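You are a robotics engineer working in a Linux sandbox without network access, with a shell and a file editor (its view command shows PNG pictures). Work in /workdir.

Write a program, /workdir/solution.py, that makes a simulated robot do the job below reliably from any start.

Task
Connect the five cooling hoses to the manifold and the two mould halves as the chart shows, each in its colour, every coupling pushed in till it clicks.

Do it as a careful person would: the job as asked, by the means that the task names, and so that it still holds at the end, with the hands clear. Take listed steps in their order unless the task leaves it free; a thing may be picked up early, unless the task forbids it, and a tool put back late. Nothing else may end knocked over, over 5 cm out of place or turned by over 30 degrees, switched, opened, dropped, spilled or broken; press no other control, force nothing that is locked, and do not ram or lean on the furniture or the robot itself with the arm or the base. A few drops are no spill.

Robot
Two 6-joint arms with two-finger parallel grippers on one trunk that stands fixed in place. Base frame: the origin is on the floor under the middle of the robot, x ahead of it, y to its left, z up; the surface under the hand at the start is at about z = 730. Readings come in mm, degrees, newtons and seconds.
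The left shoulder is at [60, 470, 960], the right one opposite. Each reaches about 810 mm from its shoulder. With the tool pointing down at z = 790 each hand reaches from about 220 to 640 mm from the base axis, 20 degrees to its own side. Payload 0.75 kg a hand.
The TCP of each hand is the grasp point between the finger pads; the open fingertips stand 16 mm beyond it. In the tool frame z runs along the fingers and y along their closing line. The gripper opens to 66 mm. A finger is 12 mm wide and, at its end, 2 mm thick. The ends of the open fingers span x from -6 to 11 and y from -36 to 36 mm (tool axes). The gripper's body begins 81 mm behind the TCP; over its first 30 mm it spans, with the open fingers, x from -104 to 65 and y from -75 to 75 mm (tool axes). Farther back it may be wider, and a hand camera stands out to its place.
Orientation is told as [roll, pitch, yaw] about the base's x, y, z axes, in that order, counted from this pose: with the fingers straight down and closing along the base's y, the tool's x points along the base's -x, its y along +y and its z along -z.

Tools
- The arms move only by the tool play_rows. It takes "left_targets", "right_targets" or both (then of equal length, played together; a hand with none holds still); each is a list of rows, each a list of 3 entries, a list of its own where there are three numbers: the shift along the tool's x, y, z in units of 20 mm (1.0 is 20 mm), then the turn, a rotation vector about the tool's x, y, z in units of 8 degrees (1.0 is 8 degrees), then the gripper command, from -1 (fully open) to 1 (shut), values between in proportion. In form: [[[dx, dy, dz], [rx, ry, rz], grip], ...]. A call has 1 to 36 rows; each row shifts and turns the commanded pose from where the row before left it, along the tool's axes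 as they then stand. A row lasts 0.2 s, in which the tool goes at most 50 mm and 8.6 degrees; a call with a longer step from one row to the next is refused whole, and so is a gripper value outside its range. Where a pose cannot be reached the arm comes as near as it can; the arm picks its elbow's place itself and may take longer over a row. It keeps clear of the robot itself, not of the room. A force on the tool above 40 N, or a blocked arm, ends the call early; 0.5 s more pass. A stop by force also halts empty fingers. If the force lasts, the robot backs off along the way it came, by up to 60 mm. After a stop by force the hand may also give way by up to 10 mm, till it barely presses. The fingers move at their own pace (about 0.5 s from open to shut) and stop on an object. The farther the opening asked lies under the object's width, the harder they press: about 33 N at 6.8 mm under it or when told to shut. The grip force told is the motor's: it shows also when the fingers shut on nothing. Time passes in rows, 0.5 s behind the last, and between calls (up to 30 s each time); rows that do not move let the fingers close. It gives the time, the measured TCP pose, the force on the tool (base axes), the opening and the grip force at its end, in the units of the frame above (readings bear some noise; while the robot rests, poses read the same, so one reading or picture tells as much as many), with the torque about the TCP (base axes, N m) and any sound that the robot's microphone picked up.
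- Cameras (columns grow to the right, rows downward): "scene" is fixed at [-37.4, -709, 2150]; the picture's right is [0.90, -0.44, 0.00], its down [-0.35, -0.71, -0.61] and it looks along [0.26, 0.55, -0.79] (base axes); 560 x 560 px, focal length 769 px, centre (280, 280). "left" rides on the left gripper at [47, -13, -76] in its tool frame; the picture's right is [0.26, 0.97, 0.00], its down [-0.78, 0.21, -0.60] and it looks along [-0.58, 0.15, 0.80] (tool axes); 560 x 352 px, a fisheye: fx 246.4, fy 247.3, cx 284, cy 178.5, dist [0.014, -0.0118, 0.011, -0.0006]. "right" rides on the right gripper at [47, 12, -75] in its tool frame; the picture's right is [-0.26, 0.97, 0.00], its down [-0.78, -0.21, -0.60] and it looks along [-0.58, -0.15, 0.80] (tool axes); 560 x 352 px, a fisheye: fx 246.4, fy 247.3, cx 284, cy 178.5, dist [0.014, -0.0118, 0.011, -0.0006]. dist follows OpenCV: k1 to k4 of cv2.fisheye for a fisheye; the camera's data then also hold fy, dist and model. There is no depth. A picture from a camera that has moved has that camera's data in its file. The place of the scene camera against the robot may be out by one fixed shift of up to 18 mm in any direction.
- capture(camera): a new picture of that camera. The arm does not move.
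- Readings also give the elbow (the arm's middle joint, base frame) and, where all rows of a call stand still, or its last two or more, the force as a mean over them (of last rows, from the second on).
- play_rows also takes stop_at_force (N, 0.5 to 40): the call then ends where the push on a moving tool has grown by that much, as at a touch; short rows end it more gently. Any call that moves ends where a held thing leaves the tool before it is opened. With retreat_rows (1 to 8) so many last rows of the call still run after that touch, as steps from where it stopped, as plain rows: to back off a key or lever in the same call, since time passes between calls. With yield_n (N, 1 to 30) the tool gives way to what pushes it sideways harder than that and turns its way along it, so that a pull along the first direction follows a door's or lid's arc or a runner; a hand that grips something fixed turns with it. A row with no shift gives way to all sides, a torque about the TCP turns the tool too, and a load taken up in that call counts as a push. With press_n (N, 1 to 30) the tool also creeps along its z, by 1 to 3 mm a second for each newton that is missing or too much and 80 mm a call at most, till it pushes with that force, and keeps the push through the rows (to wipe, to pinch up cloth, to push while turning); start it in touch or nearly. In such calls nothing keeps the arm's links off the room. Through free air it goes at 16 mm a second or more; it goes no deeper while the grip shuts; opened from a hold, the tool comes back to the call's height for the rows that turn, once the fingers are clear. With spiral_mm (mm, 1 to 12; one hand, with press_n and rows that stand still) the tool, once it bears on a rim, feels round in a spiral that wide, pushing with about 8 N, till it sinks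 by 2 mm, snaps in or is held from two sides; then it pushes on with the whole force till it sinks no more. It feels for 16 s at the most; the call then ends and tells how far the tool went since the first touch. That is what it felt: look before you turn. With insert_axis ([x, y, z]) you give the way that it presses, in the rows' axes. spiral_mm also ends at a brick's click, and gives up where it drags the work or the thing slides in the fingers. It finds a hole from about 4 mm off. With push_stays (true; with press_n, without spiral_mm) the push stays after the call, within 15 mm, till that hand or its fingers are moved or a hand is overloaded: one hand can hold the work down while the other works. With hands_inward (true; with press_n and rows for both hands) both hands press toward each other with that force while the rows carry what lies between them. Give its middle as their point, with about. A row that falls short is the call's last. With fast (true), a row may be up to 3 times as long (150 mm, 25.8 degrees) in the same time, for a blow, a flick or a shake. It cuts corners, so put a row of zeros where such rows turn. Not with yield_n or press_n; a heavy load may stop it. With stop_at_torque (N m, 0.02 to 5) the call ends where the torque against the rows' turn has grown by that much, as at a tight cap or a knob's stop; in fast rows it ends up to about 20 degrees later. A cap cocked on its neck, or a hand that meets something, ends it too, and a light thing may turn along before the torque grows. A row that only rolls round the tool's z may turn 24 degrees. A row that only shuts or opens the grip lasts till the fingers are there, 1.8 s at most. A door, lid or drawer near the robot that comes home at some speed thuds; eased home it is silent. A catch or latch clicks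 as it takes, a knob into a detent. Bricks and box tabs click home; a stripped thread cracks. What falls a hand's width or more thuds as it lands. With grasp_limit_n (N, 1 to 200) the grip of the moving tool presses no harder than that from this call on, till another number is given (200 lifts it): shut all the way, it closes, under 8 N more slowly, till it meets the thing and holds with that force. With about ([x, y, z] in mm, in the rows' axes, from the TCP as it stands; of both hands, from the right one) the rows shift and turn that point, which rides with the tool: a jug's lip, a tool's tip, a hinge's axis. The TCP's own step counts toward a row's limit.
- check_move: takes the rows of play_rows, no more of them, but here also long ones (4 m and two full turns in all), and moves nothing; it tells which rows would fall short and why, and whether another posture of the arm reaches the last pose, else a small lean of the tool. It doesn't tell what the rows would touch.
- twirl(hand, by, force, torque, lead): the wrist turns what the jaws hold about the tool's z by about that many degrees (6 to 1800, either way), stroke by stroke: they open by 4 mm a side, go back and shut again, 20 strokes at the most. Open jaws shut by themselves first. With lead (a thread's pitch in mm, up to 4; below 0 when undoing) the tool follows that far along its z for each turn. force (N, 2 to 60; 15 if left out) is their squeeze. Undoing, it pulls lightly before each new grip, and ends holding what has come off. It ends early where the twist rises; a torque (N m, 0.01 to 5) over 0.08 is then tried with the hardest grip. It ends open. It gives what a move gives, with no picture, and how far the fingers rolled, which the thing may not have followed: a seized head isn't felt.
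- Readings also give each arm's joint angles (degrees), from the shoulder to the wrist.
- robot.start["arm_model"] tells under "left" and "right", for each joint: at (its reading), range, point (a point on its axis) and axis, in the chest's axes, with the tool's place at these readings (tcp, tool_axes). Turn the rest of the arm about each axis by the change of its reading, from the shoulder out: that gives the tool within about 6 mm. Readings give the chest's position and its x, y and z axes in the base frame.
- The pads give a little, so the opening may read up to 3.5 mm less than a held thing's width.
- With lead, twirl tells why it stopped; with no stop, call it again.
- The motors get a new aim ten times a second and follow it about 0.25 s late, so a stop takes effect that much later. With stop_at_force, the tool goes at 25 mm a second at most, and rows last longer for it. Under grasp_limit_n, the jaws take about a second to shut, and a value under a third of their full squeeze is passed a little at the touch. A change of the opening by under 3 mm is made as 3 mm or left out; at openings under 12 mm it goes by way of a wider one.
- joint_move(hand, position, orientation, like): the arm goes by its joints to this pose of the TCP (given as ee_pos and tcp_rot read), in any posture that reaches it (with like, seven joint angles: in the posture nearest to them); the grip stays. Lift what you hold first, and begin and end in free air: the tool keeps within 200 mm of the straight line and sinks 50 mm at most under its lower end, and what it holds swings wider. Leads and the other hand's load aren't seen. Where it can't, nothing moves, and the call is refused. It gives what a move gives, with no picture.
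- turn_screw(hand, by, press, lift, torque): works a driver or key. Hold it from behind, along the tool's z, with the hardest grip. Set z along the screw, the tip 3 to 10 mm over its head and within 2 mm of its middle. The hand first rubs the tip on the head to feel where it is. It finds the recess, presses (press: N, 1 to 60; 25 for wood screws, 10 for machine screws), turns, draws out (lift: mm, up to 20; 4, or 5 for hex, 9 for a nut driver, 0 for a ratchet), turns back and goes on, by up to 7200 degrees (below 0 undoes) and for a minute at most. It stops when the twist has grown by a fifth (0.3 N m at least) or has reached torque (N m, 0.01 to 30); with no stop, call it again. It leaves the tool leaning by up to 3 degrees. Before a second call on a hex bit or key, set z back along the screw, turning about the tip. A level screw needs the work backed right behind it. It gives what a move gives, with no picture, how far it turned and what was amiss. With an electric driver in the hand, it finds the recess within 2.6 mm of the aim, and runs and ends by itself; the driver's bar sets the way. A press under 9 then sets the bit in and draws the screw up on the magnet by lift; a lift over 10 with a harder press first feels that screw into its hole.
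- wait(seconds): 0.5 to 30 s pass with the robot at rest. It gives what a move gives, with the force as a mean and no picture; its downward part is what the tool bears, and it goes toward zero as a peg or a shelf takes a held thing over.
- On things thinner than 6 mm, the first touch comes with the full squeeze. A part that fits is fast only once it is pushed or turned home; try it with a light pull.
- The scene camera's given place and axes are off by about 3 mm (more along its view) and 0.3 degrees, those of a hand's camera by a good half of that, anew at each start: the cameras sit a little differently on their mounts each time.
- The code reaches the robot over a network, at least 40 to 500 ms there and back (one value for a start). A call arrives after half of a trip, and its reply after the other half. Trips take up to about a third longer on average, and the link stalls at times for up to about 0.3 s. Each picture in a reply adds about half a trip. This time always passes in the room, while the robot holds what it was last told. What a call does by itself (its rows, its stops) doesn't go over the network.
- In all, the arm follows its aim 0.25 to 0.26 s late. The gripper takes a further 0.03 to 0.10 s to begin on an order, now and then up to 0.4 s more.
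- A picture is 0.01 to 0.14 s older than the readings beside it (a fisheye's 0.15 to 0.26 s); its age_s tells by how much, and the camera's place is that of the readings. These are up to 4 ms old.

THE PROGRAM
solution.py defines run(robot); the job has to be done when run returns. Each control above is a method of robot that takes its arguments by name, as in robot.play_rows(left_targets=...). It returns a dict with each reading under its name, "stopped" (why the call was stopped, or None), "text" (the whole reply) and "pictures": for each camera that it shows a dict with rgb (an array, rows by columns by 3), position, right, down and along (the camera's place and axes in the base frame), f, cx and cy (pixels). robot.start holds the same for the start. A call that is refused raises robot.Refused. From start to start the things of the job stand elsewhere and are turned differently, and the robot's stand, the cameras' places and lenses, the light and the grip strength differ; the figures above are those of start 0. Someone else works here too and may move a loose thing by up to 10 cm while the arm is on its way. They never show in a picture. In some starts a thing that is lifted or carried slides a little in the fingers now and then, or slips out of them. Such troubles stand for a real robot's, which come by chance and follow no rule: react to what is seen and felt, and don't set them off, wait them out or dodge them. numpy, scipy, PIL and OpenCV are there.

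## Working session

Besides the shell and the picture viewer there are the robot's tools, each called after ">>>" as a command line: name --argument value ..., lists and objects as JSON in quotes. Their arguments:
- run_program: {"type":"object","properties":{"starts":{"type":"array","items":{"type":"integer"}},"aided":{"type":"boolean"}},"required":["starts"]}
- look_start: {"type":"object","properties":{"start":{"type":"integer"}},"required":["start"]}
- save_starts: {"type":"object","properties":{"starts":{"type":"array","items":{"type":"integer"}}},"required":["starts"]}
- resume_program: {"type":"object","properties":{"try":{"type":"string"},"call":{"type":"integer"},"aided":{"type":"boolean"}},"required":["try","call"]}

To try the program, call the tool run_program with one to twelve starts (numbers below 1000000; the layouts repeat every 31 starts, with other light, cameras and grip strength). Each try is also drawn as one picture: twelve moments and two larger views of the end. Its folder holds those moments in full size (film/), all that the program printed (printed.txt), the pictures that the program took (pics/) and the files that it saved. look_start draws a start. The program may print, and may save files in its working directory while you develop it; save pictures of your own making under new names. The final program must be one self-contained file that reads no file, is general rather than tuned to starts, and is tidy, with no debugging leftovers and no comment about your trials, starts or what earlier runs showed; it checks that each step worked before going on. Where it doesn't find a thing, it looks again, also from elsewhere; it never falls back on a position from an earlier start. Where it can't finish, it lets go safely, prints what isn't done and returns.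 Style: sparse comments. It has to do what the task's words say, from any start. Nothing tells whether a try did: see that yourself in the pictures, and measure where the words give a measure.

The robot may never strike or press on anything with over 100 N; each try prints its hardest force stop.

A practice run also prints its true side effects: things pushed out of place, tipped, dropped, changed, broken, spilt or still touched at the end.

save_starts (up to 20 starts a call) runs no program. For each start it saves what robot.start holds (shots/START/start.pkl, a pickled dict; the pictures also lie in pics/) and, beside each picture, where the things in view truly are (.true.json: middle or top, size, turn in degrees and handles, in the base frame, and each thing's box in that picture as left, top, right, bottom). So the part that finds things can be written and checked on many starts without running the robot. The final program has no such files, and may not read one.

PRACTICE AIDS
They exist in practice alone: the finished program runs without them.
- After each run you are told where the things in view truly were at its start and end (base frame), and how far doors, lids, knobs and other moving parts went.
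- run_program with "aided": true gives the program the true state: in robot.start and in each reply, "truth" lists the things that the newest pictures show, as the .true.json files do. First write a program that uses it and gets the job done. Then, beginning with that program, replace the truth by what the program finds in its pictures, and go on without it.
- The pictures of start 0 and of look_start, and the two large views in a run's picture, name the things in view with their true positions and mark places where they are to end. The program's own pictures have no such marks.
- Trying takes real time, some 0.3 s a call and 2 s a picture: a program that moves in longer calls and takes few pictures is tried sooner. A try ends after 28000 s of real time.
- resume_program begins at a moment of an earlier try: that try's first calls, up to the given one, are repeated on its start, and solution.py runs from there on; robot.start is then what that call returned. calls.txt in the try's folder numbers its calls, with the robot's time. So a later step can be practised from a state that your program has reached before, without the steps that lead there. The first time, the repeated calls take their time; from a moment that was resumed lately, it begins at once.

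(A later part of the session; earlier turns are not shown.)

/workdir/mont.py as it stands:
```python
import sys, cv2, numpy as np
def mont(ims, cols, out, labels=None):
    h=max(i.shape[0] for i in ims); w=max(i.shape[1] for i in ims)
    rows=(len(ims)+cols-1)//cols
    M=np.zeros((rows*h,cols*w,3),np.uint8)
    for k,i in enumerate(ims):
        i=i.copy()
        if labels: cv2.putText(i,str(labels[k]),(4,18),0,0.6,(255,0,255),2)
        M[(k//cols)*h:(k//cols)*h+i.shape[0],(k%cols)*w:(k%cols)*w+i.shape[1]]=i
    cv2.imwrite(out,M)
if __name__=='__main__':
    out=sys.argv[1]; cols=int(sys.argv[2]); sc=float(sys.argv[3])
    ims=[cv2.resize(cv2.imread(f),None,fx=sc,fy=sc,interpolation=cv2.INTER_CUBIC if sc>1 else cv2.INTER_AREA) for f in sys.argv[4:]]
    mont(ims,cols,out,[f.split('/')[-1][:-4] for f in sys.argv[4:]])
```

View /workdir/runs/015_start7/film.png

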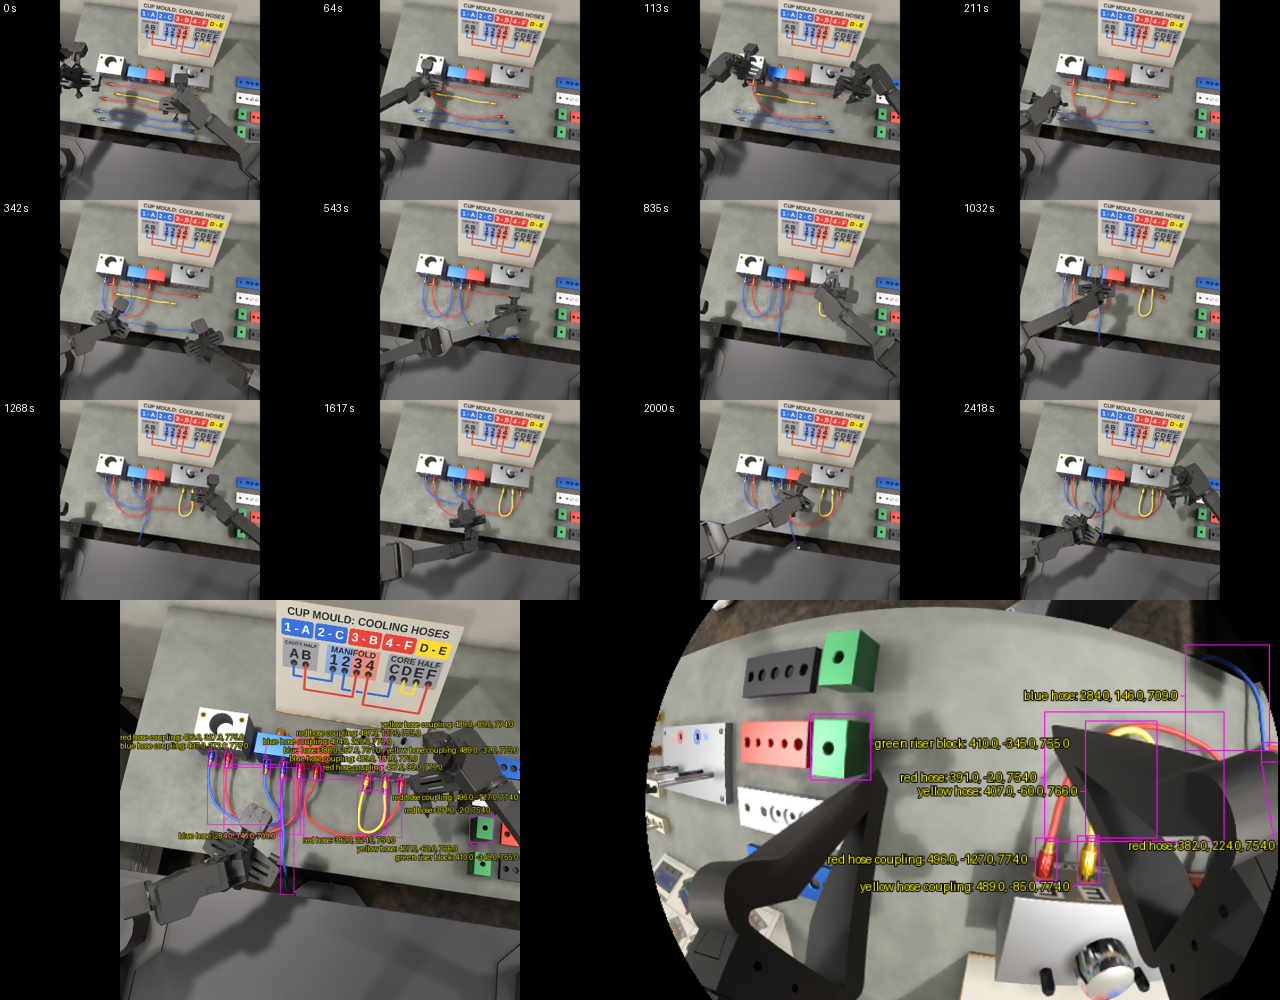

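```bash
cd /workdir && cat > sh.sh <<'E'
# sh.sh run from to
awk -v a=$2 -v b=$3 '$1>=a && $1<=b' runs/$1/out.txt | grep -vE "^[0-9]+ +(option|red|blue|yellow|seated|survey)" | sed 's/; the commanded.*//;s/  */ /g;s/\[ /[/g' | cut -c1-190
E
sh sh.sh 015_start7 26 76; sh sh.sh 015_start7 272 440
```

```text
26 PLUG red B left [-119. -5.9 7.7 87.5 20.8 0. ] 30.0 cpu 14
29 hover [-115.6 -2.2 7.3] [3.3 1.6 -5.4] 87 -1 m 1.06 TRUE [-8.8 0.3 0.3] tilt 90
31 hover [-115.8 -2.7 7.2] [-0.2 -0.5 -0.1] 87 -1 m 1.06 TRUE [-8.6 0.8 0.4] tilt 90
33 down [0.7 -0.6 2. -0.2 -0.1 0. ] [1.1 -0.9 2.9]
34 down [0.5 -1.1 2.5 -0.6 -0. -0. ] [0.1 -0.5 3.6]
35 shut 14.4 [0.8 0. -0. -0.5 0.1 -0.2] [0.3 -1.9 3.5]
38 held [-3.6 0.2 15.6] from [-3.8 -0. 15.7] ang [0.6 19.8] m 1.06 ['B', '2', '3'] now [-21.3 1.3 -3.1] TRUE [-8.3 0.2 0.3] tilt 91
40 held [-3.6 0.4 15.6] from [-3.8 -0. 15.7] ang [0.6 19.8] m 1.06 ['B', '2', '3'] now [-15.9 0.1 -7.7] TRUE [-8.8 0.3 -0.2] tilt 91
42 near [-5. -0.3 1.7]
43 near [-4. -0.1 0.4]
44 touch [1.4 0.5 -2. ] [-7.4 1.7 0.3]
45 push 4 [1.9 0.6 -2.2] [0.3 -0.9 -5. ]
46 push 9 [2.7 0.6 -1.7] [-5.9 0.3 -6.3]
47 push 14 [3.4 0.5 -1.5] [-9.4 -1.6 -7.5]
50 held [-3.6 -0.3 15.7] from [-3.8 -0. 15.7] ang [0.7 20. ] m 1.03 ['B', '2', '3'] now [-24. -0.5 -3.2] TRUE [-9.1 0.5 -0.2] tilt 88
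52 held [-3.9 0.5 15.7] from [-3.8 -0. 15.7] ang [-0.1 20. ] m 1.05 ['B', '2', '3'] now [-16.7 -0.3 -5.8] TRUE [-8.2 0.9 -0.3] tilt 88
54 near [-4.8 -0.4 -0. ]
55 near [-4.5 -0.7 -1. ]
56 near [-3.2 -0.7 -0.2]
57 touch [-0.1 0.6 0.5] [-9. 2.4 5.7]
58 push 4 [0.7 0.4 0.7] [-6.5 2.2 1.2]
59 push 9 [1.8 0.1 0.9] [-10.6 3.1 -0.2]
60 push 14 [4.9 -0.3 1.6] [-15.5 1.8 -1.9]
61 push 19 [6. -0.2 1.5] [-23.3 3.5 -0.5]
62 push 23 [6.3 -0.4 1.3] [-28.2 2.5 0.8]
63 push 26 [7. -0.4 1.1] [-28.2 0.7 -0.1]
66 in socket [-18.5 -0.6 -0.1] m 0.99 TRUE [-6.1 1. -2.7] tilt 92
69 ferrule 8.6 [0.6 -0.1 0.7 0.1 0.3 0.1]
70 push 8 [-13. -2. 1.6] [-14. 2.5 2.1]
71 push 16 [-12.6 -2.2 1.7] [-13.5 -1. 1.9]
72 push 22 [-11. -2. 2.3] [-24.6 2.6 0.4]
73 ** None snap
73 push 26 [-7.4 -1.2 4.5] [-26.7 3.1 0.3]
75 pull [-0.5 -0.1 0.1 0.4 0.1 -0.3] [12.4 -1.7 -4.5]
272 PLUG blue 2 left [-225.7 -20.5 7.6 89.3 18.3 0. ] 30.0 cpu 86
275 hover [-222.8 -16. 6.7] [2.9 1.7 -4.2] 90 0 m 1.06 TRUE [-9.9 2.1 0. ] tilt 90
277 hover [-222.7 -16.4 6.7] [0.1 -0.4 0. ] 90 -0 m 1.06 TRUE [-10. 2.5 0. ] tilt 90
280 down [0.1 0.4 0. 0.1 -0.3 0.1] [0.8 -1.7 2.5]
281 down [-0.2 -0.4 1.7 0.1 -0.2 -0. ] [-0.8 -1.6 7.9]
282 shut 14.3 [1.8 0.5 -0.7 0. -0.3 -0.3] [-0.2 -1.3 10. ]
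285 held [-3.8 0.5 16.4] from [-3.8 0. 16.4] ang [-0.5 20. ] m 1.00 ['C', '2'] now [-24.2 0.1 -4.2] TRUE [-8.1 1.4 0.8] tilt 90
287 held [-3.8 0.8 16.4] from [-3.8 0. 16.4] ang [-0.5 20. ] m 0.76 ['C', '2'] now [-16.4 0.1 -5.7] TRUE [-9. 1.4 0.5] tilt 91
289 near [-6. -0.1 -0.2]
290 near [-3.7 -1.2 0.5]
291 near [-4.3 0.6 0.5]
292 touch [2.3 -0.4 -2.6] [-3.9 2. 1.7]
293 push 4 [3.1 -0.4 -2.6] [-3.5 -1.1 -4.3]
294 push 9 [3.9 -0.5 -2.5] [-9.1 0.9 -5.9]
295 push 14 [7.8 -0.6 0.8] [-11.5 -1.3 -7.6]
296 push 19 [8.1 -0.9 0.7] [-27. 6.2 2.7]
297 push 23 [8.3 -1.3 0.7] [-30.7 7.3 3. ]
298 push 26 [8.5 -1.5 0.6] [-32.7 7.1 2.3]
301 in socket [-20.4 0.7 -0. ] m 0.15 TRUE [-4.9 0.9 -3.3] tilt 93
301 SETBACK the coupling fell out of the socket
315 PLUG yellow E left [-88.3 -368.1 7.8 -91.6 22.4 0. ] 30.0 cpu 100
318 hover [-88.1 -368.5 7.9] [0.2 3.1 -1.3] -92 1 m 1.07 TRUE [-7.9 -0.9 -1.3] tilt 90
320 hover [-87.7 -369.7 7.6] [0.4 -1.2 -0.4] -92 1 m 1.05 TRUE [-8.3 0.2 -1. ] tilt 90
325 down [-1.2 0.6 -1. 0.1 -0. -0.3] [-6.2 7.1 3. ]
326 down [0.6 1.1 2.5 0.2 0. -0.2] [-7.9 10.5 7.9]
327 shut 14.5 [2. -1.2 0.1 0.3 0.4 0.3] [-3.7 6.2 6. ]
330 held [-4.7 -0. 15.5] from [-3.8 -0. 15.6] ang [-1.8 19.9] m 0.61 [] now [-21.9 0.3 -3.6] TRUE [-8. 3.8 -1.3] tilt 92
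332 held [-5. 0.2 15.5] from [-3.8 -0. 15.6] ang [-1.9 19.9] m 0.84 [] now [-17.4 -0.7 -8. ] TRUE [-8.5 4.2 -1.5] tilt 90
334 held [-4.9 -0.2 15.5] from [-3.8 -0. 15.6] ang [-1.9 19.9] m 0.93 [] now [-24.2 1. -16.1] TRUE [-7.7 3.6 -1.4] tilt 91
336 held [-4.9 -0. 15.5] from [-3.8 -0. 15.6] ang [-1.8 19.9] m 0.85 [] now [-29.5 5.6 -2. ] TRUE [-7.4 4.1 -1.4] tilt 91
338 held [-4.8 0.1 15.5] from [-3.8 -0. 15.6] ang [-1.9 19.9] m 0.55 ['E'] now [-19.4 -5.3 -1.7] TRUE [-8.4 3. -0.5] tilt 91
340 near [-6.8 -0.5 0.6]
341 near [-5.3 -1. 0. ]
342 near [-3.3 -0.2 -0.6]
343 touch [1.3 -0.7 -0.7] [-9.2 10.4 1.4]
344 push 4 [1.2 -0.6 -1. ] [2.5 -8.6 -3.1]
345 push 9 [1.5 -1. -0.8] [-6.8 -1.7 -2.9]
346 push 14 [2.5 -1.4 -0.6] [-13.2 1.3 -3.5]
349 held [-4.2 0.4 15.5] from [-3.8 -0. 15.6] ang [-2.4 20. ] m 0.98 ['E'] now [-26.4 -2.8 -3.3] TRUE [-7. 3.5 -1. ] tilt 89
351 held [-4.7 0.5 15.5] from [-3.8 -0. 15.6] ang [-2.8 19.9] m 0.87 [] now [-12.3 2.1 0.4] TRUE [-8.1 3.9 -1.8] tilt 88
353 held [-4.1 0.2 15.6] from [-3.8 -0. 15.6] ang [-2.5 20. ] m 1.02 [] now [-26.8 -3.3 -7.5] TRUE [-7.6 3.3 -1.9] tilt 88
355 held [-4.1 0.2 15.5] from [-3.8 -0. 15.6] ang [-2.3 20. ] m 1.02 ['D'] now [-30.9 8.8 -12. ] TRUE [-7.5 2.5 -0.8] tilt 87
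357 held [-4.3 0.5 15.5] from [-3.8 -0. 15.6] ang [-2.6 19.9] m 0.55 ['E'] now [-18.5 -6.1 -0.2] TRUE [-7.9 3. -1. ] tilt 89
359 near [-7. -0.5 -0.2]
360 near [-6.5 -0.8 -0.4]
361 near [-3.7 0.7 -0.4]
362 touch [0.3 -1.3 -0.1] [-14.4 14.9 4. ]
363 push 4 [1.3 -1.1 -0.1] [-3. -2.5 -2.7]
364 push 9 [2. -1.2 0.5] [-1.8 -6.8 -4.4]
365 push 14 [6.5 -0.3 2.3] [-17.1 6.2 -0.1]
366 push 19 [6.9 -1.4 1.8] [-29.7 16.3 3.9]
367 ** stopped in row 2 (left hand): the arm was blocked
367 SETBACK stopped in row 2 (left hand): the arm was blocked
383 PLUG yellow E right [-109.6 -556.7 7.7 -72.8 20. 0. ] 30.0 cpu 113
386 hover [-110.1 -558.2 9.5] [-1.4 1.6 -0.4] -74 2 m 1.07 TRUE [-4.7 -0.2 -2.9] tilt 90
388 hover [-110.1 -558.3 9.5] [-0. -0.1 0. ] -74 1 m 1.04 TRUE [-4.7 -0.1 -2.9] tilt 90
391 down [1.6 1.3 2.2 0.2 -0.3 0.3] [-1. -1.6 1.1]
392 down [2.1 2.2 3.8 0.5 -0.3 0.4] [1.2 2.1 2. ]
393 shut 14.3 [2. 0.4 1.2 0.5 -0.1 0.3] [-1.8 -1. 3.9]
396 held [-3. -0.6 13.6] from [-3.8 -0. 13.6] ang [-0.7 20. ] m 1.01 ['4'] now [-25.6 -1.7 -5.3] TRUE [-4.6 2.9 -4.2] tilt 89
398 held [-3.4 -0.8 13.5] from [-3.8 -0. 13.6] ang [-0.7 20. ] m 0.56 ['4', 'C'] now [-14.5 -0.6 -7.1] TRUE [-4.6 3.2 -3.2] tilt 89
400 held [-3.3 -0.5 13.6] from [-3.8 -0. 13.6] ang [-0.6 20. ] m 1.06 ['4'] now [-23.8 -0.2 -12.3] TRUE [-4.3 3.1 -4. ] tilt 89
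402 held [-3.7 -0.6 13.6] from [-3.8 -0. 13.6] ang [-0.3 20. ] m 1.06 ['4', 'E'] now [-28.8 6.6 -2.9] TRUE [-4.9 2.3 -3.5] tilt 90
404 near [-5.8 -0.5 -0.2]
405 near [-5.1 1.6 -0.2]
406 near [-2.8 1.3 0.4]
407 touch [-3. 1.7 -3.3] [-7.3 -4.9 2.7]
408 push 4 [-2.7 1.5 -4.1] [3.1 8.1 -4.9]
409 push 9 [-2.7 1.3 -4.2] [-2.6 5.6 -4.4]
410 push 14 [-2.6 1.2 -4.2] [-8.3 4.7 -6. ]
413 held [-3. -0.8 13.6] from [-3.8 -0. 13.6] ang [-0.7 20. ] m 0.80 ['C', 'E', '4'] now [-24.8 1. -3.6] TRUE [-5. 2. -3.4] tilt 90
415 held [-4. -0.3 13.5] from [-3.8 -0. 13.6] ang [-0.4 19.9] m 0.67 ['4', 'C'] now [-15.2 -0.9 -3.6] TRUE [-5.7 1.7 -4.7] tilt 89
417 held [-3.2 -0.5 13.6] from [-3.8 -0. 13.6] ang [-0.7 20. ] m 1.03 ['4', 'E'] now [-22.3 1.9 -8. ] TRUE [-4.5 2.2 -3.4] tilt 90
419 near [-6.4 -0.1 -0.9]
420 near [-5.7 1.6 0.1]
421 near [-3.3 0.7 -0.6]
422 touch [1.9 0.7 -0. ] [-6.1 -4.7 1.5]
423 push 4 [2.6 0.7 -0.7] [-8.1 -4. 1.2]
424 push 9 [3.1 0.8 -1. ] [-10.4 -2.3 -1.4]
425 push 14 [5.6 0.7 0.1] [-15.5 -3.6 -2. ]
426 push 19 [8.7 0.3 1.1] [-21.6 -5.2 -0.8]
427 push 23 [9. 0.7 0.9] [-27.8 -7.6 1.9]
428 push 26 [9. 0.8 0.9] [-28.6 -6.3 1.5]
431 in socket [-12.5 0.9 0.3] m 0.87 TRUE [-12.2 1.8 -4.5] tilt 93
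434 ferrule 0.0 [0.1 1.1 4.7 -0.2 0.3 0.5]
435 push 8 [13.9 -13.4 7.6] [-5.8 -5.2 2.7]
436 push 16 [26.2 -11.8 11.7] [-22.9 -13.8 10.8]
437 ** stopped in row 2 (right hand): the force on the tool passed its limit at 47 N (the readings are from after the stop)
437 SETBACK stopped in row 2 (right hand): the force on the tool passed its limit at 47 N (the readings are from after the stop)
```

```bash
cd /workdir && grep -l spiral -r old runs/0*/calls.txt src 2>/dev/null; grep -h -i "spiral\|press_n" runs/0*/calls.txt | head -10 | cut -c1-250; ls old; for r in runs/00[5-9]* runs/010*; do echo $r; ls $r; done 2>/dev/null | tr '\n' ' '
```

```text
a_geo_old.py
base0.py
base1.py
e1.py
e2.py
e3.py
e4.py
e5.py
e6.py
src_1926
st.py
st2.py
st3.py
st4.py
st5.py
st6.py
st7.py
st8.py
st9.py
x_old.py
runs/005_start1 calls.txt film film.png log.pkl out.txt pics printed.txt solution.py state.pkl runs/006_start1 calls.txt film film.png log.pkl out.txt pics printed.txt solution.py runs/007_start1 calls.txt film film.png log.pkl out.txt pics printed.txt solution.py runs/008_start1 calls.txt film film.png log.pkl out.txt pics printed.txt solution.py runs/009_start4 calls.txt film film.png log.pkl out.txt pics printed.txt solution.py runs/010_start1 calls.txt film film.png log.pkl out.txt pics printed.txt solution.py 
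```

```bash
cd /workdir && cat > st.py <<'E'
import re,sys,glob
for r in sys.argv[1:]:
    print('==',r); cur=''
    for l in open('runs/%s/out.txt'%r):
        w=l.split()
        if len(w)<2: continue
        nums=lambda s:[float(x) for x in re.findall(r'-?\d+\.?\d*',s)]
        if w[1]=='PLUG':
            if cur: print(cur)
            cur='%s %s %s %s:'%(w[0],w[2][0],w[3],w[4][0])
        elif w[1]=='touch': n=nums(l)[1:]; cur+=' |T(%.0f,%.0f,%.0f)'%tuple(n[:3])
        elif w[1]=='push': n=nums(l)[1:]; cur+=' %d:%.1f'%(n[0],n[1])
        elif w[1]=='ferrule': cur+=' F%.0f'%float(w[2])
        elif 'snap' in l: cur+=' SNAP'
        elif w[1]=='SETBACK' and cur: cur+=' !'+' '.join(w[-20:])[-130:].split(';')[0][-28:]; print(cur) if '|T' in cur else 0; cur=''
    print(cur)
E
python3 st.py 015_start0 015_start22 015_start15 015_start7 | cut -c1-330
```

```text
== 015_start0
57 r 3 l: |T(2,-1,-2) 4:2.5 9:2.9 14:5.8 19:8.8 23:10.3 26:12.3 F6 8:-14.8 16:-14.1 22:-11.2 26:-9.9 F6 8:-11.0 16:-9.7 22:-8.8 26:-8.0 30:-7.4 F6 8:-14.0 16:-13.0 22:-11.4 SNAP 26:-4.9
138 r B l: |T(2,0,0) 4:3.3 9:3.5 14:3.7 |T(2,0,-2) 4:1.8 9:2.1 14:4.5 19:8.1 23:9.2 26:9.4 F0 8:-7.4 16:-6.0 22:-5.7 26:-5.0 !ngs are from after the stop)
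237 r B l: |T(2,-1,-2) 4:2.9 9:4.3 14:6.9 19:10.5 23:11.8 26:12.0 F6 8:-11.3 16:-10.1 22:-9.0 26:-8.3 30:-6.6 33:-4.8 F8 8:-10.4 16:-10.1 SNAP 22:-5.5
304 y E r: |T(-1,2,0) 4:0.8 9:1.2 14:1.5 |T(-2,2,-1) 4:1.0 9:1.9 14:5.8 19:7.4 23:7.8 SNAP 26:12.1
391 y D r: |T(1,0,0) 4:1.2 9:2.4 14:5.0 19:6.1 23:8.6 26:9.1 F12 8:-4.9 16:-4.7 22:-4.1 26:-2.3 !t hand): the arm was blocked
449 y D r: |T(3,1,-2) 4:4.0 9:4.1 14:5.3 19:8.6 23:9.6 26:10.1 F14 8:-4.6 16:-4.0 22:-3.7 26:-3.0 !t hand): the arm was blocked
509 y D l: |T(2,-1,-0) 4:2.4 9:3.9 14:7.2 19:7.6 23:8.9 !t hand): the arm was blocked
584 y D l: |T(0,-1,1) 4:1.1 9:2.4 14:5.7 19:6.0 23:7.3 !t hand): the arm was blocked
636 y D r: |T(0,3,-4) 4:0.5 9:0.6 14:0.6 |T(3,1,-1) 4:4.3 9:4.6 14:6.1 19:9.9 23:10.6 26:11.2 F14 8:-3.5 16:-3.5 22:-3.4 26:-3.0 SNAP 30:4.1
706 b A l: |T(2,-1,-1) 4:2.2 9:2.2 14:2.2 |T(1,-2,-0) 4:1.0 9:1.0 14:1.0 |T(1,1,1) 4:0.9 9:1.0 14:1.2 |T(2,-0,-1) 4:2.8 9:4.5 14:8.8 19:9.7 23:12.0 26:16.7 F9 8:-11.9 16:-11.1 SNAP 22:-6.6
800 b 1 l: |T(1,1,-1) 4:1.2 9:1.3 14:1.6 |T(2,-0,-1) 4:1.8 9:1.9 14:4.4 19:8.0 23:8.4 26:8.6 F5 8:-15.1 !the held thing left the tool
866 b 2 l: |T(1,-1,-1) 4:1.8 9:5.0 14:9.1 19:9.3 23:9.6 26:9.9 F6 8:-12.9 16:-11.9 22:-10.3 SNAP 26:-5.2
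920 b C r: |T(-1,2,0) 4:-1.4 9:-1.3 14:3.2 |T(-4,2,-2) 4:-3.5 9:-3.4 14:-3.4 |T(2,1,1) 4:2.2 9:3.7 14:7.2 19:8.1 23:8.2 26:8.7 F9 8:-9.4 16:-7.6 SNAP 22:-2.8
1037 b 1 l: |T(-4,-2,-3) 4:-3.9 9:-3.9 14:-4.0 |T(2,-1,-1) 4:2.8 9:3.3 14:7.6 19:8.3 23:10.7 26:15.7 F9 8:-10.5 16:-9.3 22:-8.0 SNAP 26:-3.6
1128 r F r: |T(1,-1,-1) 4:2.5 9:3.5 14:7.2 19:8.4 23:9.5 SNAP 26:13.4
1202 r 4 l: |T(1,-0,2) 4:1.2 9:1.2 14:1.5 |T(0,-1,1) 4:0.5 9:0.6 14:0.6 |T(1,-0,1) 4:0.8 9:0.8 14:0.9 |T(1,-1,-4) 4:3.2 9:3.9 14:6.0 19:9.8 23:10.8 26:11.3 F9 8:-9.8 16:-9.2 22:-8.7 SNAP 26:-4.3
== 015_start22
54 r B l: |T(2,0,-1) 4:3.3 9:4.4 14:9.0 19:9.4 23:10.2 26:11.0 F9 8:-9.3 16:-9.4 22:-8.4 26:-6.7 SNAP 30:-1.5
109 r 3 l: |T(-1,-1,-1) 4:1.7 9:2.7 14:6.9 19:8.6 SNAP 23:12.8
150 r F r: |T(0,0,-2) 4:0.2 9:0.2 14:0.4 |T(1,1,-0) 4:0.7 9:0.7 14:0.8 |T(0,0,3) 4:0.5 9:0.6 14:0.7 |T(1,1,-3) 4:0.9 9:1.0 14:1.3 |T(1,3,-0) 4:0.5 9:0.5 14:0.7 |T(1,-3,-1) 4:0.8 9:0.8 14:1.0 |T(0,1,4) 4:0.3 9:0.3 14:0.6 |T(1,-0,-6) 4:1.2 9:1.3 14:1.4 ! the coupling does not go in
283 r F r: |T(0,-1,-0) 4:1.1 9:2.8 14:8.4 19:10.2 SNAP 23:14.9
325 r 4 l: |T(1,-1,-0) 4:1.2 9:1.3 14:1.6 |T(1,-2,1) 4:1.6 9:1.8 14:1.8 |T(0,-1,1) 4:0.6 9:0.7 14:1.0 |T(1,-2,-4) 4:0.8 9:0.8 14:1.1 |T(-0,1,-1) 4:-0.1 9:0.0 14:0.2 |T(1,-4,1) 4:1.5 9:1.7 14:1.5 |T(0,-0,3) 4:0.1 9:0.3 14:0.6 |T(1,-0,-4) 4:0.7 9:1.0 14:1.1 ! the coupling does not go in
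486 r 4 l: |T(-2,-1,-2) 4:0.8 9:0.9 14:4.8 19:8.0 23:8.8 26:11.3 F9 8:-5.8 16:-4.5 22:-3.9 26:-3.4 30:-2.7 33:0.4 F9 8:-5.3 16:-4.2 SNAP 22:1.0
552 b A l: |T(2,1,-0) 4:1.9 9:2.0 14:2.0 |T(1,-1,-1) 4:0.8 9:0.9 14:0.9 |T(1,-0,1) 4:0.8 9:0.7 14:0.9 |T(2,0,-4) 4:2.1 9:2.6 14:5.7 19:10.1 23:11.1 SNAP 26:15.4
630 b 1 l: |T(1,0,-1) 4:1.3 9:1.7 14:6.7 19:7.3 23:7.7 26:9.6 F9 8:-10.2 16:-10.1 22:-8.9 26:-8.6 SNAP ! the coupling does not latch
772 b 2 l: |T(-2,-2,-3) 4:-1.8 9:-1.6 14:-1.3 |T(0,-0,-0) 4:0.5 9:0.5 14:0.6 |T(1,-1,3) 4:0.9 9:1.0 14:1.2 |T(1,1,-4) 4:0.9 9:0.9 14:1.2 |T(0,2,-1) 4:0.5 9:0.6 14:0.8 |T(0,-3,-2) 4:0.6 9:0.7 14:1.0 |T(1,-0,4) 4:0.9 9:1.1 14:1.3 |T(2,-0,-6) 4:1.7 9:1.8 14:1.9 ! the coupling does not go in
1347 b C l: |T(1,-1,-0) 4:5.2 9:8.3 14:9.3 19:10.2 23:10.6 26:11.7 !pling fell out of the socket

== 015_start15
28 b 2 l: |T(2,-1,-2) 4:1.8 9:1.8 14:6.6 19:7.6 23:7.9 26:8.9 !pling fell out of the socket
70 b A l: |T(2,-1,-1) 4:1.9 9:2.0 14:2.1 |T(2,0,-1) 4:2.1 9:2.7 14:5.9 19:8.5 23:9.8 26:10.1 F6 8:-11.5 16:-10.7 22:-9.3 26:-8.1 30:-7.6 F9 8:-11.6 16:-10.4 SNAP 22:-5.2
146 b 1 l: |T(2,-0,-2) 4:2.1 9:2.8 14:7.3 19:8.3 23:9.0 26:10.0 !pling fell out of the socket
218 b 1 l: |T(1,-0,-1) 4:2.6 9:3.5 14:6.9 19:8.5 23:9.6 26:11.0 !pling fell out of the socket
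292 y E l: |T(-0,-1,-1) 4:0.8 9:1.4 14:5.7 19:7.8 !t hand): the arm was blocked
560 r B l: |T(1,-1,-1) 4:1.3 9:1.6 14:1.9 |T(2,-0,-2) 4:2.2 9:4.6 14:7.7 19:8.8 23:9.1 26:9.4 F9 8:-9.4 16:-8.2 22:-7.2 26:-5.9 SNAP 30:-2.3
695 b 1 l: |T(2,-0,-2) 4:2.3 9:2.3 14:4.0 |T(-0,-1,-2) 4:-0.2 9:-0.3 14:-0.0 |T(2,0,2) 4:1.9 9:2.8 14:5.0 19:5.8 23:7.0 26:7.7 !pling fell out of the socket
795 r 3 l: |T(1,0,-2) 4:1.4 9:2.2 14:7.1 19:8.2 23:10.0 SNAP 26:14.5 !TBACK it is not where it was
1026 r F r: |T(2,-0,-2) 4:3.5 9:7.0 14:8.9 19:9.8 SNAP 23:14.4
1069 r 4 l: |T(1,-1,-1) 4:1.5 9:2.4 14:4.5 19:8.0 23:9.4 26:11.1 !pling fell out of the socket
1246 r 4 l: |T(2,-0,-1) 4:3.1 9:4.4 14:7.8 19:8.2 23:8.3 26:8.6 F6 8:-11.4 16:-9.2 SNAP 22:-3.5 !TBACK it is not where it was

== 015_start7
26 r B l: |T(1,0,-2) 4:1.9 9:2.7 14:3.4 |T(-0,1,0) 4:0.7 9:1.8 14:4.9 19:6.0 23:6.3 26:7.0 F9 8:-13.0 16:-12.6 22:-11.0 SNAP 26:-7.4
90 r 3 l: |T(1,0,-1) 4:1.6 9:2.0 14:6.2 19:6.5 23:7.0 26:7.9 F8 8:-13.0 16:-12.0 22:-10.4 SNAP 26:-6.3
145 b A l: |T(1,0,-1) 4:1.3 9:2.0 14:4.9 19:7.6 23:7.9 26:9.1 F6 8:-14.6 16:-13.6 22:-11.1 SNAP 26:-7.6
197 b 1 l: |T(2,-0,-2) 4:2.6 9:3.9 14:7.3 19:7.9 23:8.0 26:8.3 F8 8:-13.8 16:-12.3 22:-11.0 SNAP 26:-7.2
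272 b 2 l: |T(2,-0,-3) 4:3.1 9:3.9 14:7.8 19:8.1 23:8.3 26:8.5 !pling fell out of the socket
315 y E l: |T(1,-1,-1) 4:1.2 9:1.5 14:2.5 |T(0,-1,-0) 4:1.3 9:2.0 14:6.5 19:6.9 !t hand): the arm was blocked
383 y E r: |T(-3,2,-3) 4:-2.7 9:-2.7 14:-2.6 |T(2,1,-0) 4:2.6 9:3.1 14:5.6 19:8.7 23:9.0 26:9.0 F0 8:13.9 16:26.2 !ngs are from after the stop)
455 y D r: |T(1,0,-1) 4:1.8 9:2.7 14:6.8 19:7.2 23:7.6 26:8.9 F14 8:2.6 16:4.7 22:5.6 26:6.0 !t hand): the arm was blocked
514 y D r: |T(1,1,-1) 4:1.4 9:2.0 14:4.6 19:8.0 23:8.2 26:8.2 F0 8:-2.6 16:-1.1 22:26.0 !ngs are from after the stop)
691 r 4 l: |T(1,-1,-1) 4:1.8 9:3.3 14:6.8 19:7.0 23:7.3 26:7.6 !pling fell out of the socket
739 r F r: |T(1,0,-1) 4:0.7 9:0.7 14:0.8 |T(1,1,-1) 4:1.4 9:1.4 14:1.4 |T(1,0,2) 4:0.7 9:0.7 14:0.7 |T(2,0,-2) 4:1.5 9:1.5 14:1.6 |T(1,3,-1) 4:0.9 9:0.9 14:1.1 |T(1,-2,-1) 4:0.9 9:1.0 14:1.0 |T(1,1,4) 4:1.0 9:1.0 14:1.0 |T(2,-0,-4) 4:3.3 9:4.3 14:7.8 19:8.5 23:9.0 26:9.5 F6 8:-9.9 16:-8.3 22:-7.2 26:-5.5 SNAP 30:0.0 !TBACK it is
1086 r 4 l: |T(2,-1,-0) 4:2.9 9:4.9 14:6.1 19:8.5 23:8.6 26:9.5 F9 8:-9.8 16:-9.7 22:-9.7 26:-9.6 30:-9.4 !t hand): the arm was blocked
1144 r 4 l: |T(2,-0,-1) 4:1.7 9:2.3 14:3.5 |T(0,-1,-0) 4:0.0 9:0.0 14:0.0 |T(2,0,2) 4:2.5 9:3.3 14:4.0 19:5.1 23:5.5 26:5.7 !pling fell out of the socket
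1216 r 4 l: |T(2,-0,-0) 4:2.2 9:3.0 14:5.9 19:7.3 23:8.7 26:8.9 F9 8:-12.0 16:-11.7 22:-11.4 26:-11.4 30:-10.9 !t hand): the arm was blocked
1273 r 4 l: |T(2,-0,-0) 4:2.2 9:4.4 14:6.0 19:8.5 23:8.7 26:8.7 F9 8:-11.5 16:-11.3 22:-11.2 26:-10.7 30:-10.2 !t hand): the arm was blocked
1329 r 4 l: |T(2,-1,-2) 4:2.3 9:4.2 14:8.1 19:8.3 23:8.5 26:8.6 F9 8:-10.7 16:-10.8 22:-9.0 26:-8.2 SNAP 30:-3.9
```

```bash
cd /workdir && sh sh.sh 015_start22 150 200 | grep -v "near\|push"; sh sh.sh 015_start22 325 360 | grep -v "near\|push";  sh sh.sh 015_start22 772 810 | grep -v "near\|push"; sh sh.sh 015_start22 552 600 | grep -v "near\|push"; sh sh.sh 015_start7 739 780 | grep -v "near\|push"; sh sh.sh 015_start0 1202 1240 | grep -v "near\|push"
```

```text
150 PLUG red F right [-99.6 -552.1 7.7 -93.1 19.8 0. ] 30.0 cpu 65
153 hover [-100.6 -553.9 6.7] [-0.8 2.2 -0.9] -93 -0 m 1.06 TRUE [-2.7 -3.5 1.3] tilt 90
155 hover [-100.8 -554.1 7.2] [-0.1 -0.2 0.5] -94 -1 m 1.06 TRUE [-2.5 -3.3 0.8] tilt 90
160 down [0.6 1.4 2.8 0.3 -0.2 0.3] [0.7 1.3 3. ]
161 down [0.5 1.2 1.7 0.3 -0.2 0.2] [-0.1 0.9 2.5]
162 shut 14.6 [0.2 0.2 -1.6 0.3 -0.1 0.1] [-1.7 -1.5 3.1]
165 held [-5.7 -0.1 15.6] from [-3.8 0. 15.7] ang [-1.6 19.8] m 0.96 ['C', 'F'] now [-20.2 0.9 -0.9] TRUE [0.1 -0.6 0.6] tilt 94
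167 held [-5.8 -0.1 15.6] from [-3.8 0. 15.7] ang [-1.7 19.8] m 0.93 ['C', 'F'] now [-16.5 0. -6.9] TRUE [0.7 -0.1 0.3] tilt 93
172 touch [0.1 0.3 -1.8] [-9.6 -6.1 2. ]
178 held [-5.7 -0.1 15.6] from [-3.8 0. 15.7] ang [-1.5 19.8] m 0.84 ['C', 'F'] now [-23.1 -0.9 -4.6] TRUE [0.2 -0.1 0.6] tilt 94
180 held [-5.8 0.1 15.6] from [-3.8 0. 15.7] ang [-1.6 19.8] m 0.89 ['C', 'F'] now [-17.3 0.7 -2.1] TRUE [0.4 -0.8 1.1] tilt 94
185 touch [0.6 0.6 -0.5] [-8.7 -6.2 1.4]
191 held [-5.5 -0.3 15.6] from [-3.8 0. 15.7] ang [-1.7 19.8] m 0.83 ['F'] now [-24.2 0. -3.7] TRUE [0.4 -1. 0.5] tilt 94
193 held [-5.3 -0.1 15.6] from [-3.8 0. 15.7] ang [-1.8 19.8] m 0.86 ['C', 'F'] now [-16.3 -0.3 -3.6] TRUE [0.8 -0.7 0.6] tilt 95
198 touch [0.4 0.3 2.8] [-9.4 -6.1 2.7]
325 PLUG red 4 left [-107.6 -153.5 7.7 62. 20.8 0. ] 30.0 cpu 101
328 hover [-102. -148.8 6.4] [4. 1.8 -3.1] 62 0 m 1.06 TRUE [0. -3. 0.7] tilt 90
330 hover [-102.1 -148.8 6.9] [-0.1 -0. 0.5] 62 0 m 1.06 TRUE [0.2 -3. 0.3] tilt 90
335 down [1.2 -0.5 1.6 -0.2 -0.2 0.3] [1.6 -1.1 2.1]
336 down [0.7 -0.1 2. -0.1 -0.1 0.3] [0. -1.4 4.2]
337 shut 14.6 [1.5 0.4 -0.4 -0. -0.1 0.1] [0.5 -0.6 3.1]
340 held [-4.2 -1.9 16.3] from [-3.8 0. 16.3] ang [-1. 20.] m 0.78 ['4', 'E'] now [-28.2 -6.6 -4.1] TRUE [0.8 -1.8 1.2] tilt 90
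342 held [-4. -1.7 16.3] from [-3.8 0. 16.3] ang [-0.4 20. ] m 0.85 ['E', '4', 'D'] now [-16.7 -1.1 -6.3] TRUE [1.4 -1.7 0.6] tilt 90
346 touch [1. -1.1 -0.1] [-9.1 7.5 2.2]
352 held [-3.8 -1.7 16.3] from [-3.8 0. 16.3] ang [-2.2 20. ] m 0.70 ['D', 'E'] now [-17.8 4.2 -0.9] TRUE [0.9 -1.7 0.8] tilt 91
354 held [-4. -1.8 16.3] from [-3.8 0. 16.3] ang [-2.6 20. ] m 0.82 ['E', '4', 'D'] now [-15.3 -0. -4.9] TRUE [-0.5 -1.3 0.7] tilt 90
359 touch [1.2 -2.1 1.1] [-8.6 6. 1.7]
772 PLUG blue 2 left [-191.3 -97.8 7.7 83.7 20.8 0. ] 30.0 cpu 202
775 hover [-188.6 -92.5 6.7] [2.4 2.2 -3.2] 84 0 m 1.06 TRUE [0.5 -2.3 1.4] tilt 90
777 hover [-188.6 -93. 6.8] [-0. -0.5 0.1] 84 0 m 1.06 TRUE [0.5 -1.8 1.3] tilt 90
779 down [0.2 -2. 1.2 -0. -0. 0.1] [0.4 -1. 2.4]
780 down [0.7 -2.7 1.3 -0.1 -0.1 0.2] [0.8 -1.8 4.8]
781 shut 14.6 [1.1 -1.6 -1. -0. -0.1 -0.1] [1.3 -3.3 6.2]
784 held [-4.5 -1.3 16.4] from [-3.8 0. 16.4] ang [0.2 20. ] m 0.47 ['C'] now [-23.2 -3.3 -2.7] TRUE [3. -1.6 3.7] tilt 101
786 held [-4.8 -1. 16.4] from [-3.8 0. 16.4] ang [0.3 20. ] m 0.50 ['C', '2'] now [-17.6 -0.2 -7.9] TRUE [3.4 -2.5 2.9] tilt 101
791 touch [-1.9 -1.8 -2.8] [-10. 5.7 2.2]
797 held [-4.2 -1.4 16.4] from [-3.8 0. 16.4] ang [0.2 20. ] m 0.54 ['C'] now [-24.1 -1.3 -2.8] TRUE [3.3 -2.4 3.6] tilt 102
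799 held [-4.5 -1.5 16.4] from [-3.8 0. 16.4] ang [0.4 19.9] m 0.31 ['C'] now [-17.2 -1.1 -5.5] TRUE [3.4 -1.6 2.9] tilt 101
801 held [-4.5 -1.7 16.4] from [-3.8 0. 16.4] ang [0.2 20. ] m 0.75 ['C', '2'] now [-22.6 1.8 -10.4] TRUE [3.8 -2.3 3. ] tilt 101
806 touch [0.2 -0.4 -0.5] [-8.8 4.6 2.3]
552 PLUG blue A left [-153.7 100.1 7.6 70.7 18.2 0. ] 30.0 cpu 147
555 hover [-150.2 104.7 5.9] [2.4 1.5 -3.6] 70 0 m 1.06 TRUE [1.5 -2.8 1.9] tilt 90
557 hover [-150.3 104.9 6. ] [-0.1 0.2 0.1] 70 -0 m 1.06 TRUE [1.6 -2.9 1.9] tilt 90
560 down [0.4 -0.5 -0.2 0.3 -0.1 -0.1] [-2.5 -0.1 4.3]
561 down [0.1 -0.1 -0. 0.2 -0.1 0. ] [-2.8 0.1 3.8]
562 shut 14.2 [0.5 1. -2.3 0.4 0.1 -0.1] [-4. 0.2 6.9]
565 held [-5.2 -1.6 17.1] from [-3.8 -0. 17.2] ang [0.7 19.8] m 0.74 ['1', 'A'] now [-22.5 -2.4 -2.2] TRUE [0.4 -3.7 2.2] tilt 95
567 held [-4.8 -1.4 17.1] from [-3.8 -0. 17.2] ang [0.8 19.8] m 0.73 ['1', 'A'] now [-15.9 0.7 -6.7] TRUE [-0. -3.7 1.6] tilt 94
571 touch [1.7 0.6 -0.1] [-6.4 1. 0.9]
577 held [-4.9 -1.2 17.1] from [-3.8 -0. 17.2] ang [0.6 19.8] m 0.69 ['1', 'A'] now [-23.5 -0.5 -3.8] TRUE [0.5 -3. 2.3] tilt 94
579 held [-5.2 -1.4 17.1] from [-3.8 -0. 17.2] ang [0.6 19.8] m 0.68 ['1', 'A'] now [-17. 0.1 -6.3] TRUE [-0. -3.5 1.7] tilt 94
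583 touch [0.7 -1.2 -1.4] [-6.1 1.1 1.1]
589 held [-4.9 -1.4 17.1] from [-3.8 -0. 17.2] ang [0.3 19.8] m 0.76 ['1', 'A'] now [-24.5 0.5 -3.9] TRUE [0.6 -2.9 2.3] tilt 94
591 held [-5.2 -1.3 17.1] from [-3.8 -0. 17.2] ang [0.4 19.8] m 0.78 ['1', 'A'] now [-17.2 -0.5 -7.7] TRUE [0.4 -3.7 2.2] tilt 94
595 touch [0.7 -0.5 0.9] [-8.4 1.5 2.5]
739 PLUG red F right [-15.9 -536.1 10.7 -66.9 21.7 20. ] 21.0 cpu 219
742 hover [-13.4 -540.5 7.7] [0.8 -0.7 -2.9] -66 0 m 1.06 TRUE [-6.8 2.3 -1.7] tilt 90
744 hover [-13.8 -540.7 7.6] [-0.5 -0.3 -0.1] -66 0 m 1.06 TRUE [-6.4 2.5 -1.6] tilt 90
749 down [-2.7 -0.1 0.6 -0.1 0.1 -0.3] [-6.1 -4.8 2.5]
750 down [-2.9 1. 1.8 -0.1 -0. -0.2] [-7. -5.7 4.3]
751 shut 14.2 [-0.4 1.4 -0.7 -0.1 -0.3 -0.1] [-4.6 -4.1 2.9]
754 held [-4.9 -1.5 18.7] from [-3.8 0. 18.9] ang [-3. 19.8] m 1.00 ['C'] now [-22.5 -5.3 -2.1] TRUE [-7.9 3.4 -0.1] tilt 92
756 held [-5.1 -1.5 18.7] from [-3.8 0. 18.9] ang [-2.9 19.8] m 1.02 ['F'] now [-16.4 0.7 -7.3] TRUE [-7.9 2. -0.7] tilt 92
760 touch [0.8 0.4 -1.3] [-7.8 -3.4 1.1]
766 held [-5.2 -1.4 18.7] from [-3.8 0. 18.9] ang [-3.1 19.8] m 0.95 ['C', 'F', '4'] now [-23. 0.1 -4.2] TRUE [-8.1 2.3 -0.2] tilt 92
768 held [-5.1 -1.4 18.7] from [-3.8 0. 18.9] ang [-3.2 19.8] m 1.00 ['F'] now [-18.2 -0.7 -5.5] TRUE [-7.9 2.3 0.4] tilt 93
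773 touch [1.3 0.7 -0.8] [-7.8 -4.8 1.3]
779 held [-5. -1.5 18.7] from [-3.8 0. 18.9] ang [-3.1 19.8] m 0.93 ['F'] now [-23.9 1. -4.1] TRUE [-8.6 2.6 0.1] tilt 92
1202 PLUG red 4 left [-226.3 -161.8 7.9 90.2 22.8 0. ] 30.0 cpu 296
1205 hover [-225.1 -157.9 7.7] [1.2 0.9 -2.8] 90 1 m 1.06 TRUE [-4.7 0.1 1.1] tilt 92
1207 hover [-225.1 -157.4 7.5] [-0. 0.5 -0.2] 90 2 m 1.06 TRUE [-4.6 -0.4 1.3] tilt 92
1209 down [0.5 -0.5 1.6 -0. 0.1 -0.1] [0.8 -2.2 1.9]
1210 down [0.2 -1. 1.7 -0.1 0.1 -0.2] [0.9 -2.7 5.5]
1211 shut 14.4 [-0.4 0. -1. 0.1 0.2 -0.2] [1.3 -4.1 6.6]
1214 held [-2.5 0.9 15.9] from [-3.8 -0. 15.8] ang [0.8 20. ] m 0.73 ['4'] now [-24.6 0.6 -3.5] TRUE [-5.4 0.4 2.2] tilt 91
1216 held [-3.1 1.1 15.9] from [-3.8 -0. 15.8] ang [1. 20.] m 0.73 ['4'] now [-16.1 0.1 -8.8] TRUE [-4.9 -0.1 2.5] tilt 91
1221 touch [1.1 -0.3 1.8] [-7.7 6.8 0.7]
1227 held [-2.5 0.7 15.9] from [-3.8 -0. 15.8] ang [1. 20.] m 0.72 ['4'] now [-23.6 0.9 -4.5] TRUE [-4.9 -0.1 2.5] tilt 92
1229 held [-2.7 0.5 15.9] from [-3.8 -0. 15.8] ang [0.9 20. ] m 0.72 ['4'] now [-17.3 -1.3 -4.4] TRUE [-5.2 0. 2.6] tilt 92
1234 touch [0.4 -0.9 1.1] [-7. 6.7 1. ]
1240 held [-2.5 0.9 15.9] from [-3.8 -0. 15.8] ang [0.9 20. ] m 0.71 ['4'] now [-26.5 -1.2 -3.7] TRUE [-4.6 -0.2 2.6] tilt 92
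```

```bash
cd /workdir && cat > tops.py <<'E'
import sys,cv2
from mont import mont
r=sys.argv[1]; ks=[int(a) for a in sys.argv[2:]]
mont([cv2.resize(cv2.imread('runs/%s/top%02d.png'%(r,k)),None,fx=.55,fy=.55,interpolation=cv2.INTER_AREA) for k in ks],3,'v/a.png',ks)
E
python3 tops.py 015_start7 1 2 3 4 5 6 7 8 9 10 11 12 13 14 15 16 17 18
```

```text
(no output)
```

View /workdir/v/a.png

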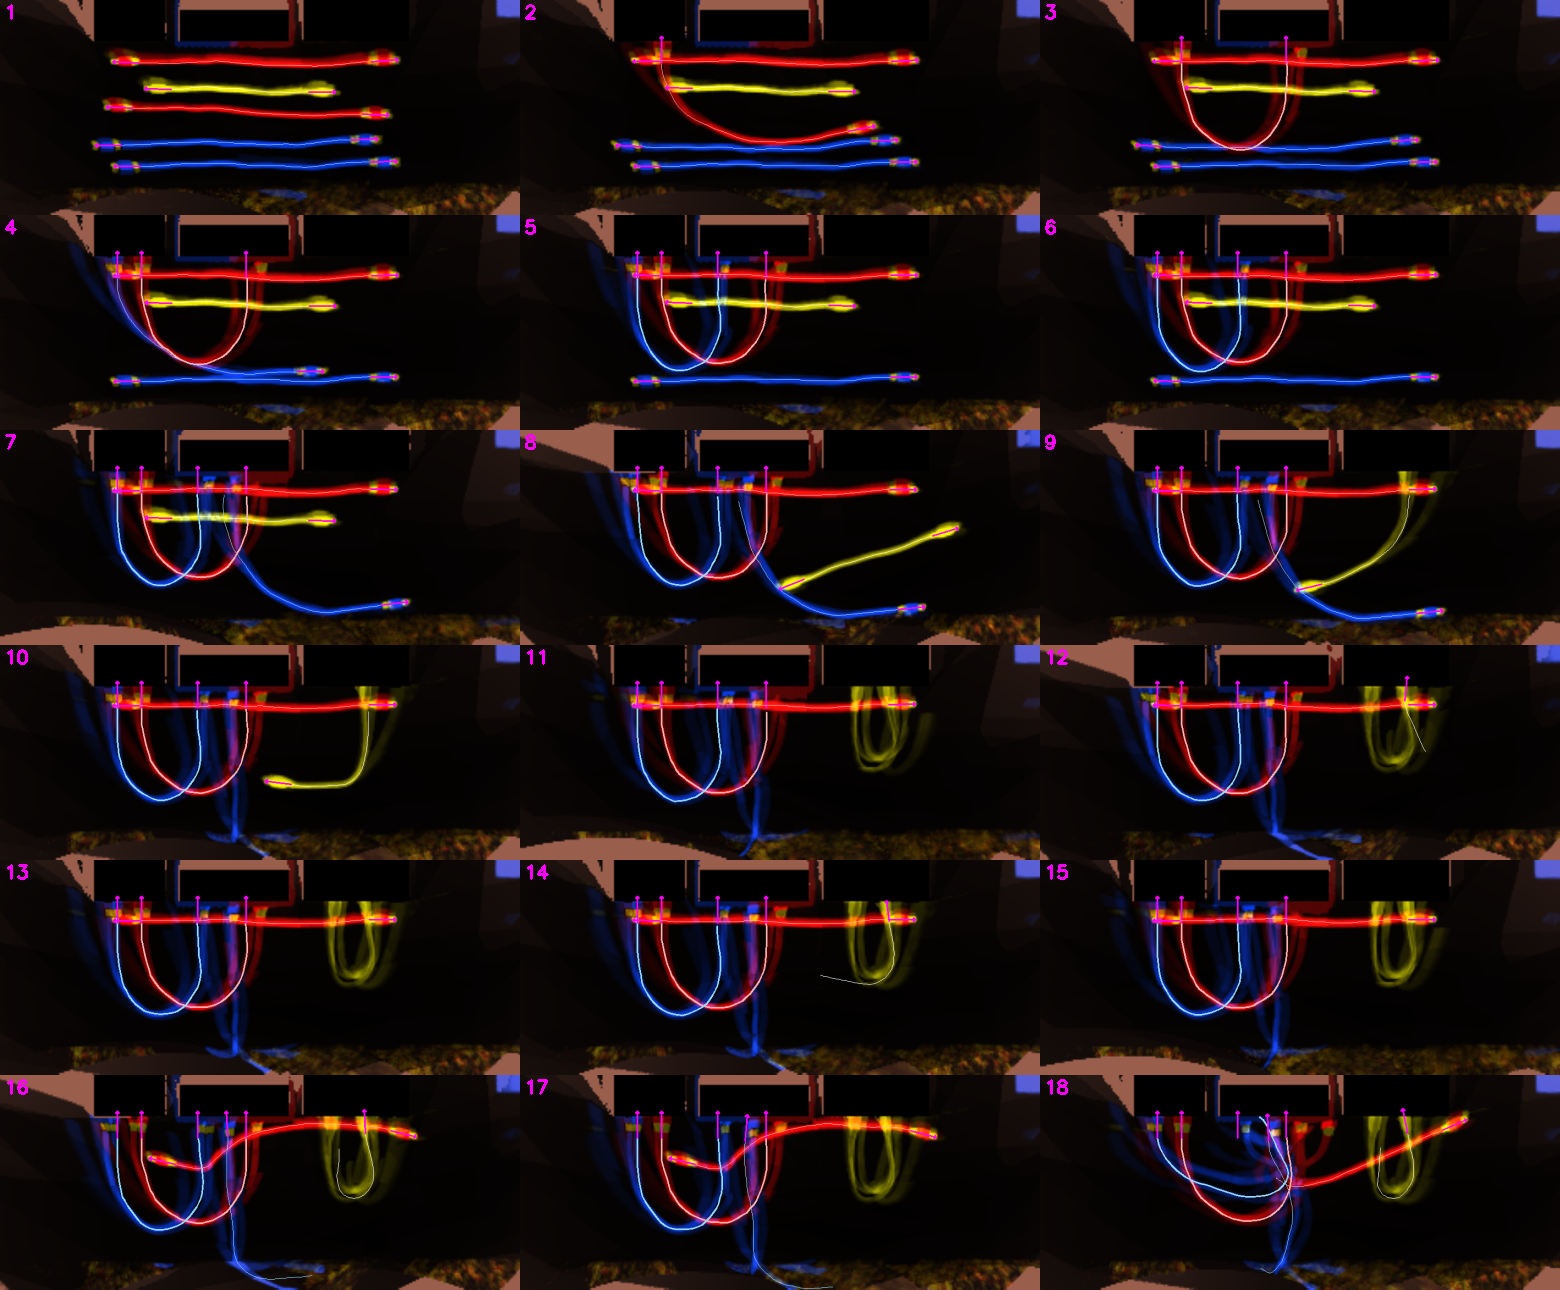

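```bash
cd /workdir && python3 tops.py 015_start22 1 2 3 4 5 6 7 8 9 10 11 12 13 14 15 16 17 18 && cp v/a.png v/b.png && python3 tops.py 015_start15 1 2 3 4 5 6 7 8 9 10 11 12
```

```text
[ WARN:0@0.140] global loadsave.cpp:275 findDecoder imread_('runs/015_start22/top16.png'): can't open/read file: check file path/integrity
Traceback (most recent call last):
  File "/workdir/tops.py", line 4, in <module>
    mont([cv2.resize(cv2.imread('runs/%s/top%02d.png'%(r,k)),None,fx=.55,fy=.55,interpolation=cv2.INTER_AREA) for k in ks],3,'v/a.png',ks)
          ~~~~~~~~~~^^^^^^^^^^^^^^^^^^^^^^^^^^^^^^^^^^^^^^^^^^^^^^^^^^^^^^^^^^^^^^^^^^^^^^^^^^^^^^^^^^^^^^^^^
cv2.error: OpenCV(4.12.0) /io/opencv/modules/imgproc/src/resize.cpp:4208: error: (-215:Assertion failed) !ssize.empty() in function 'resize'
```

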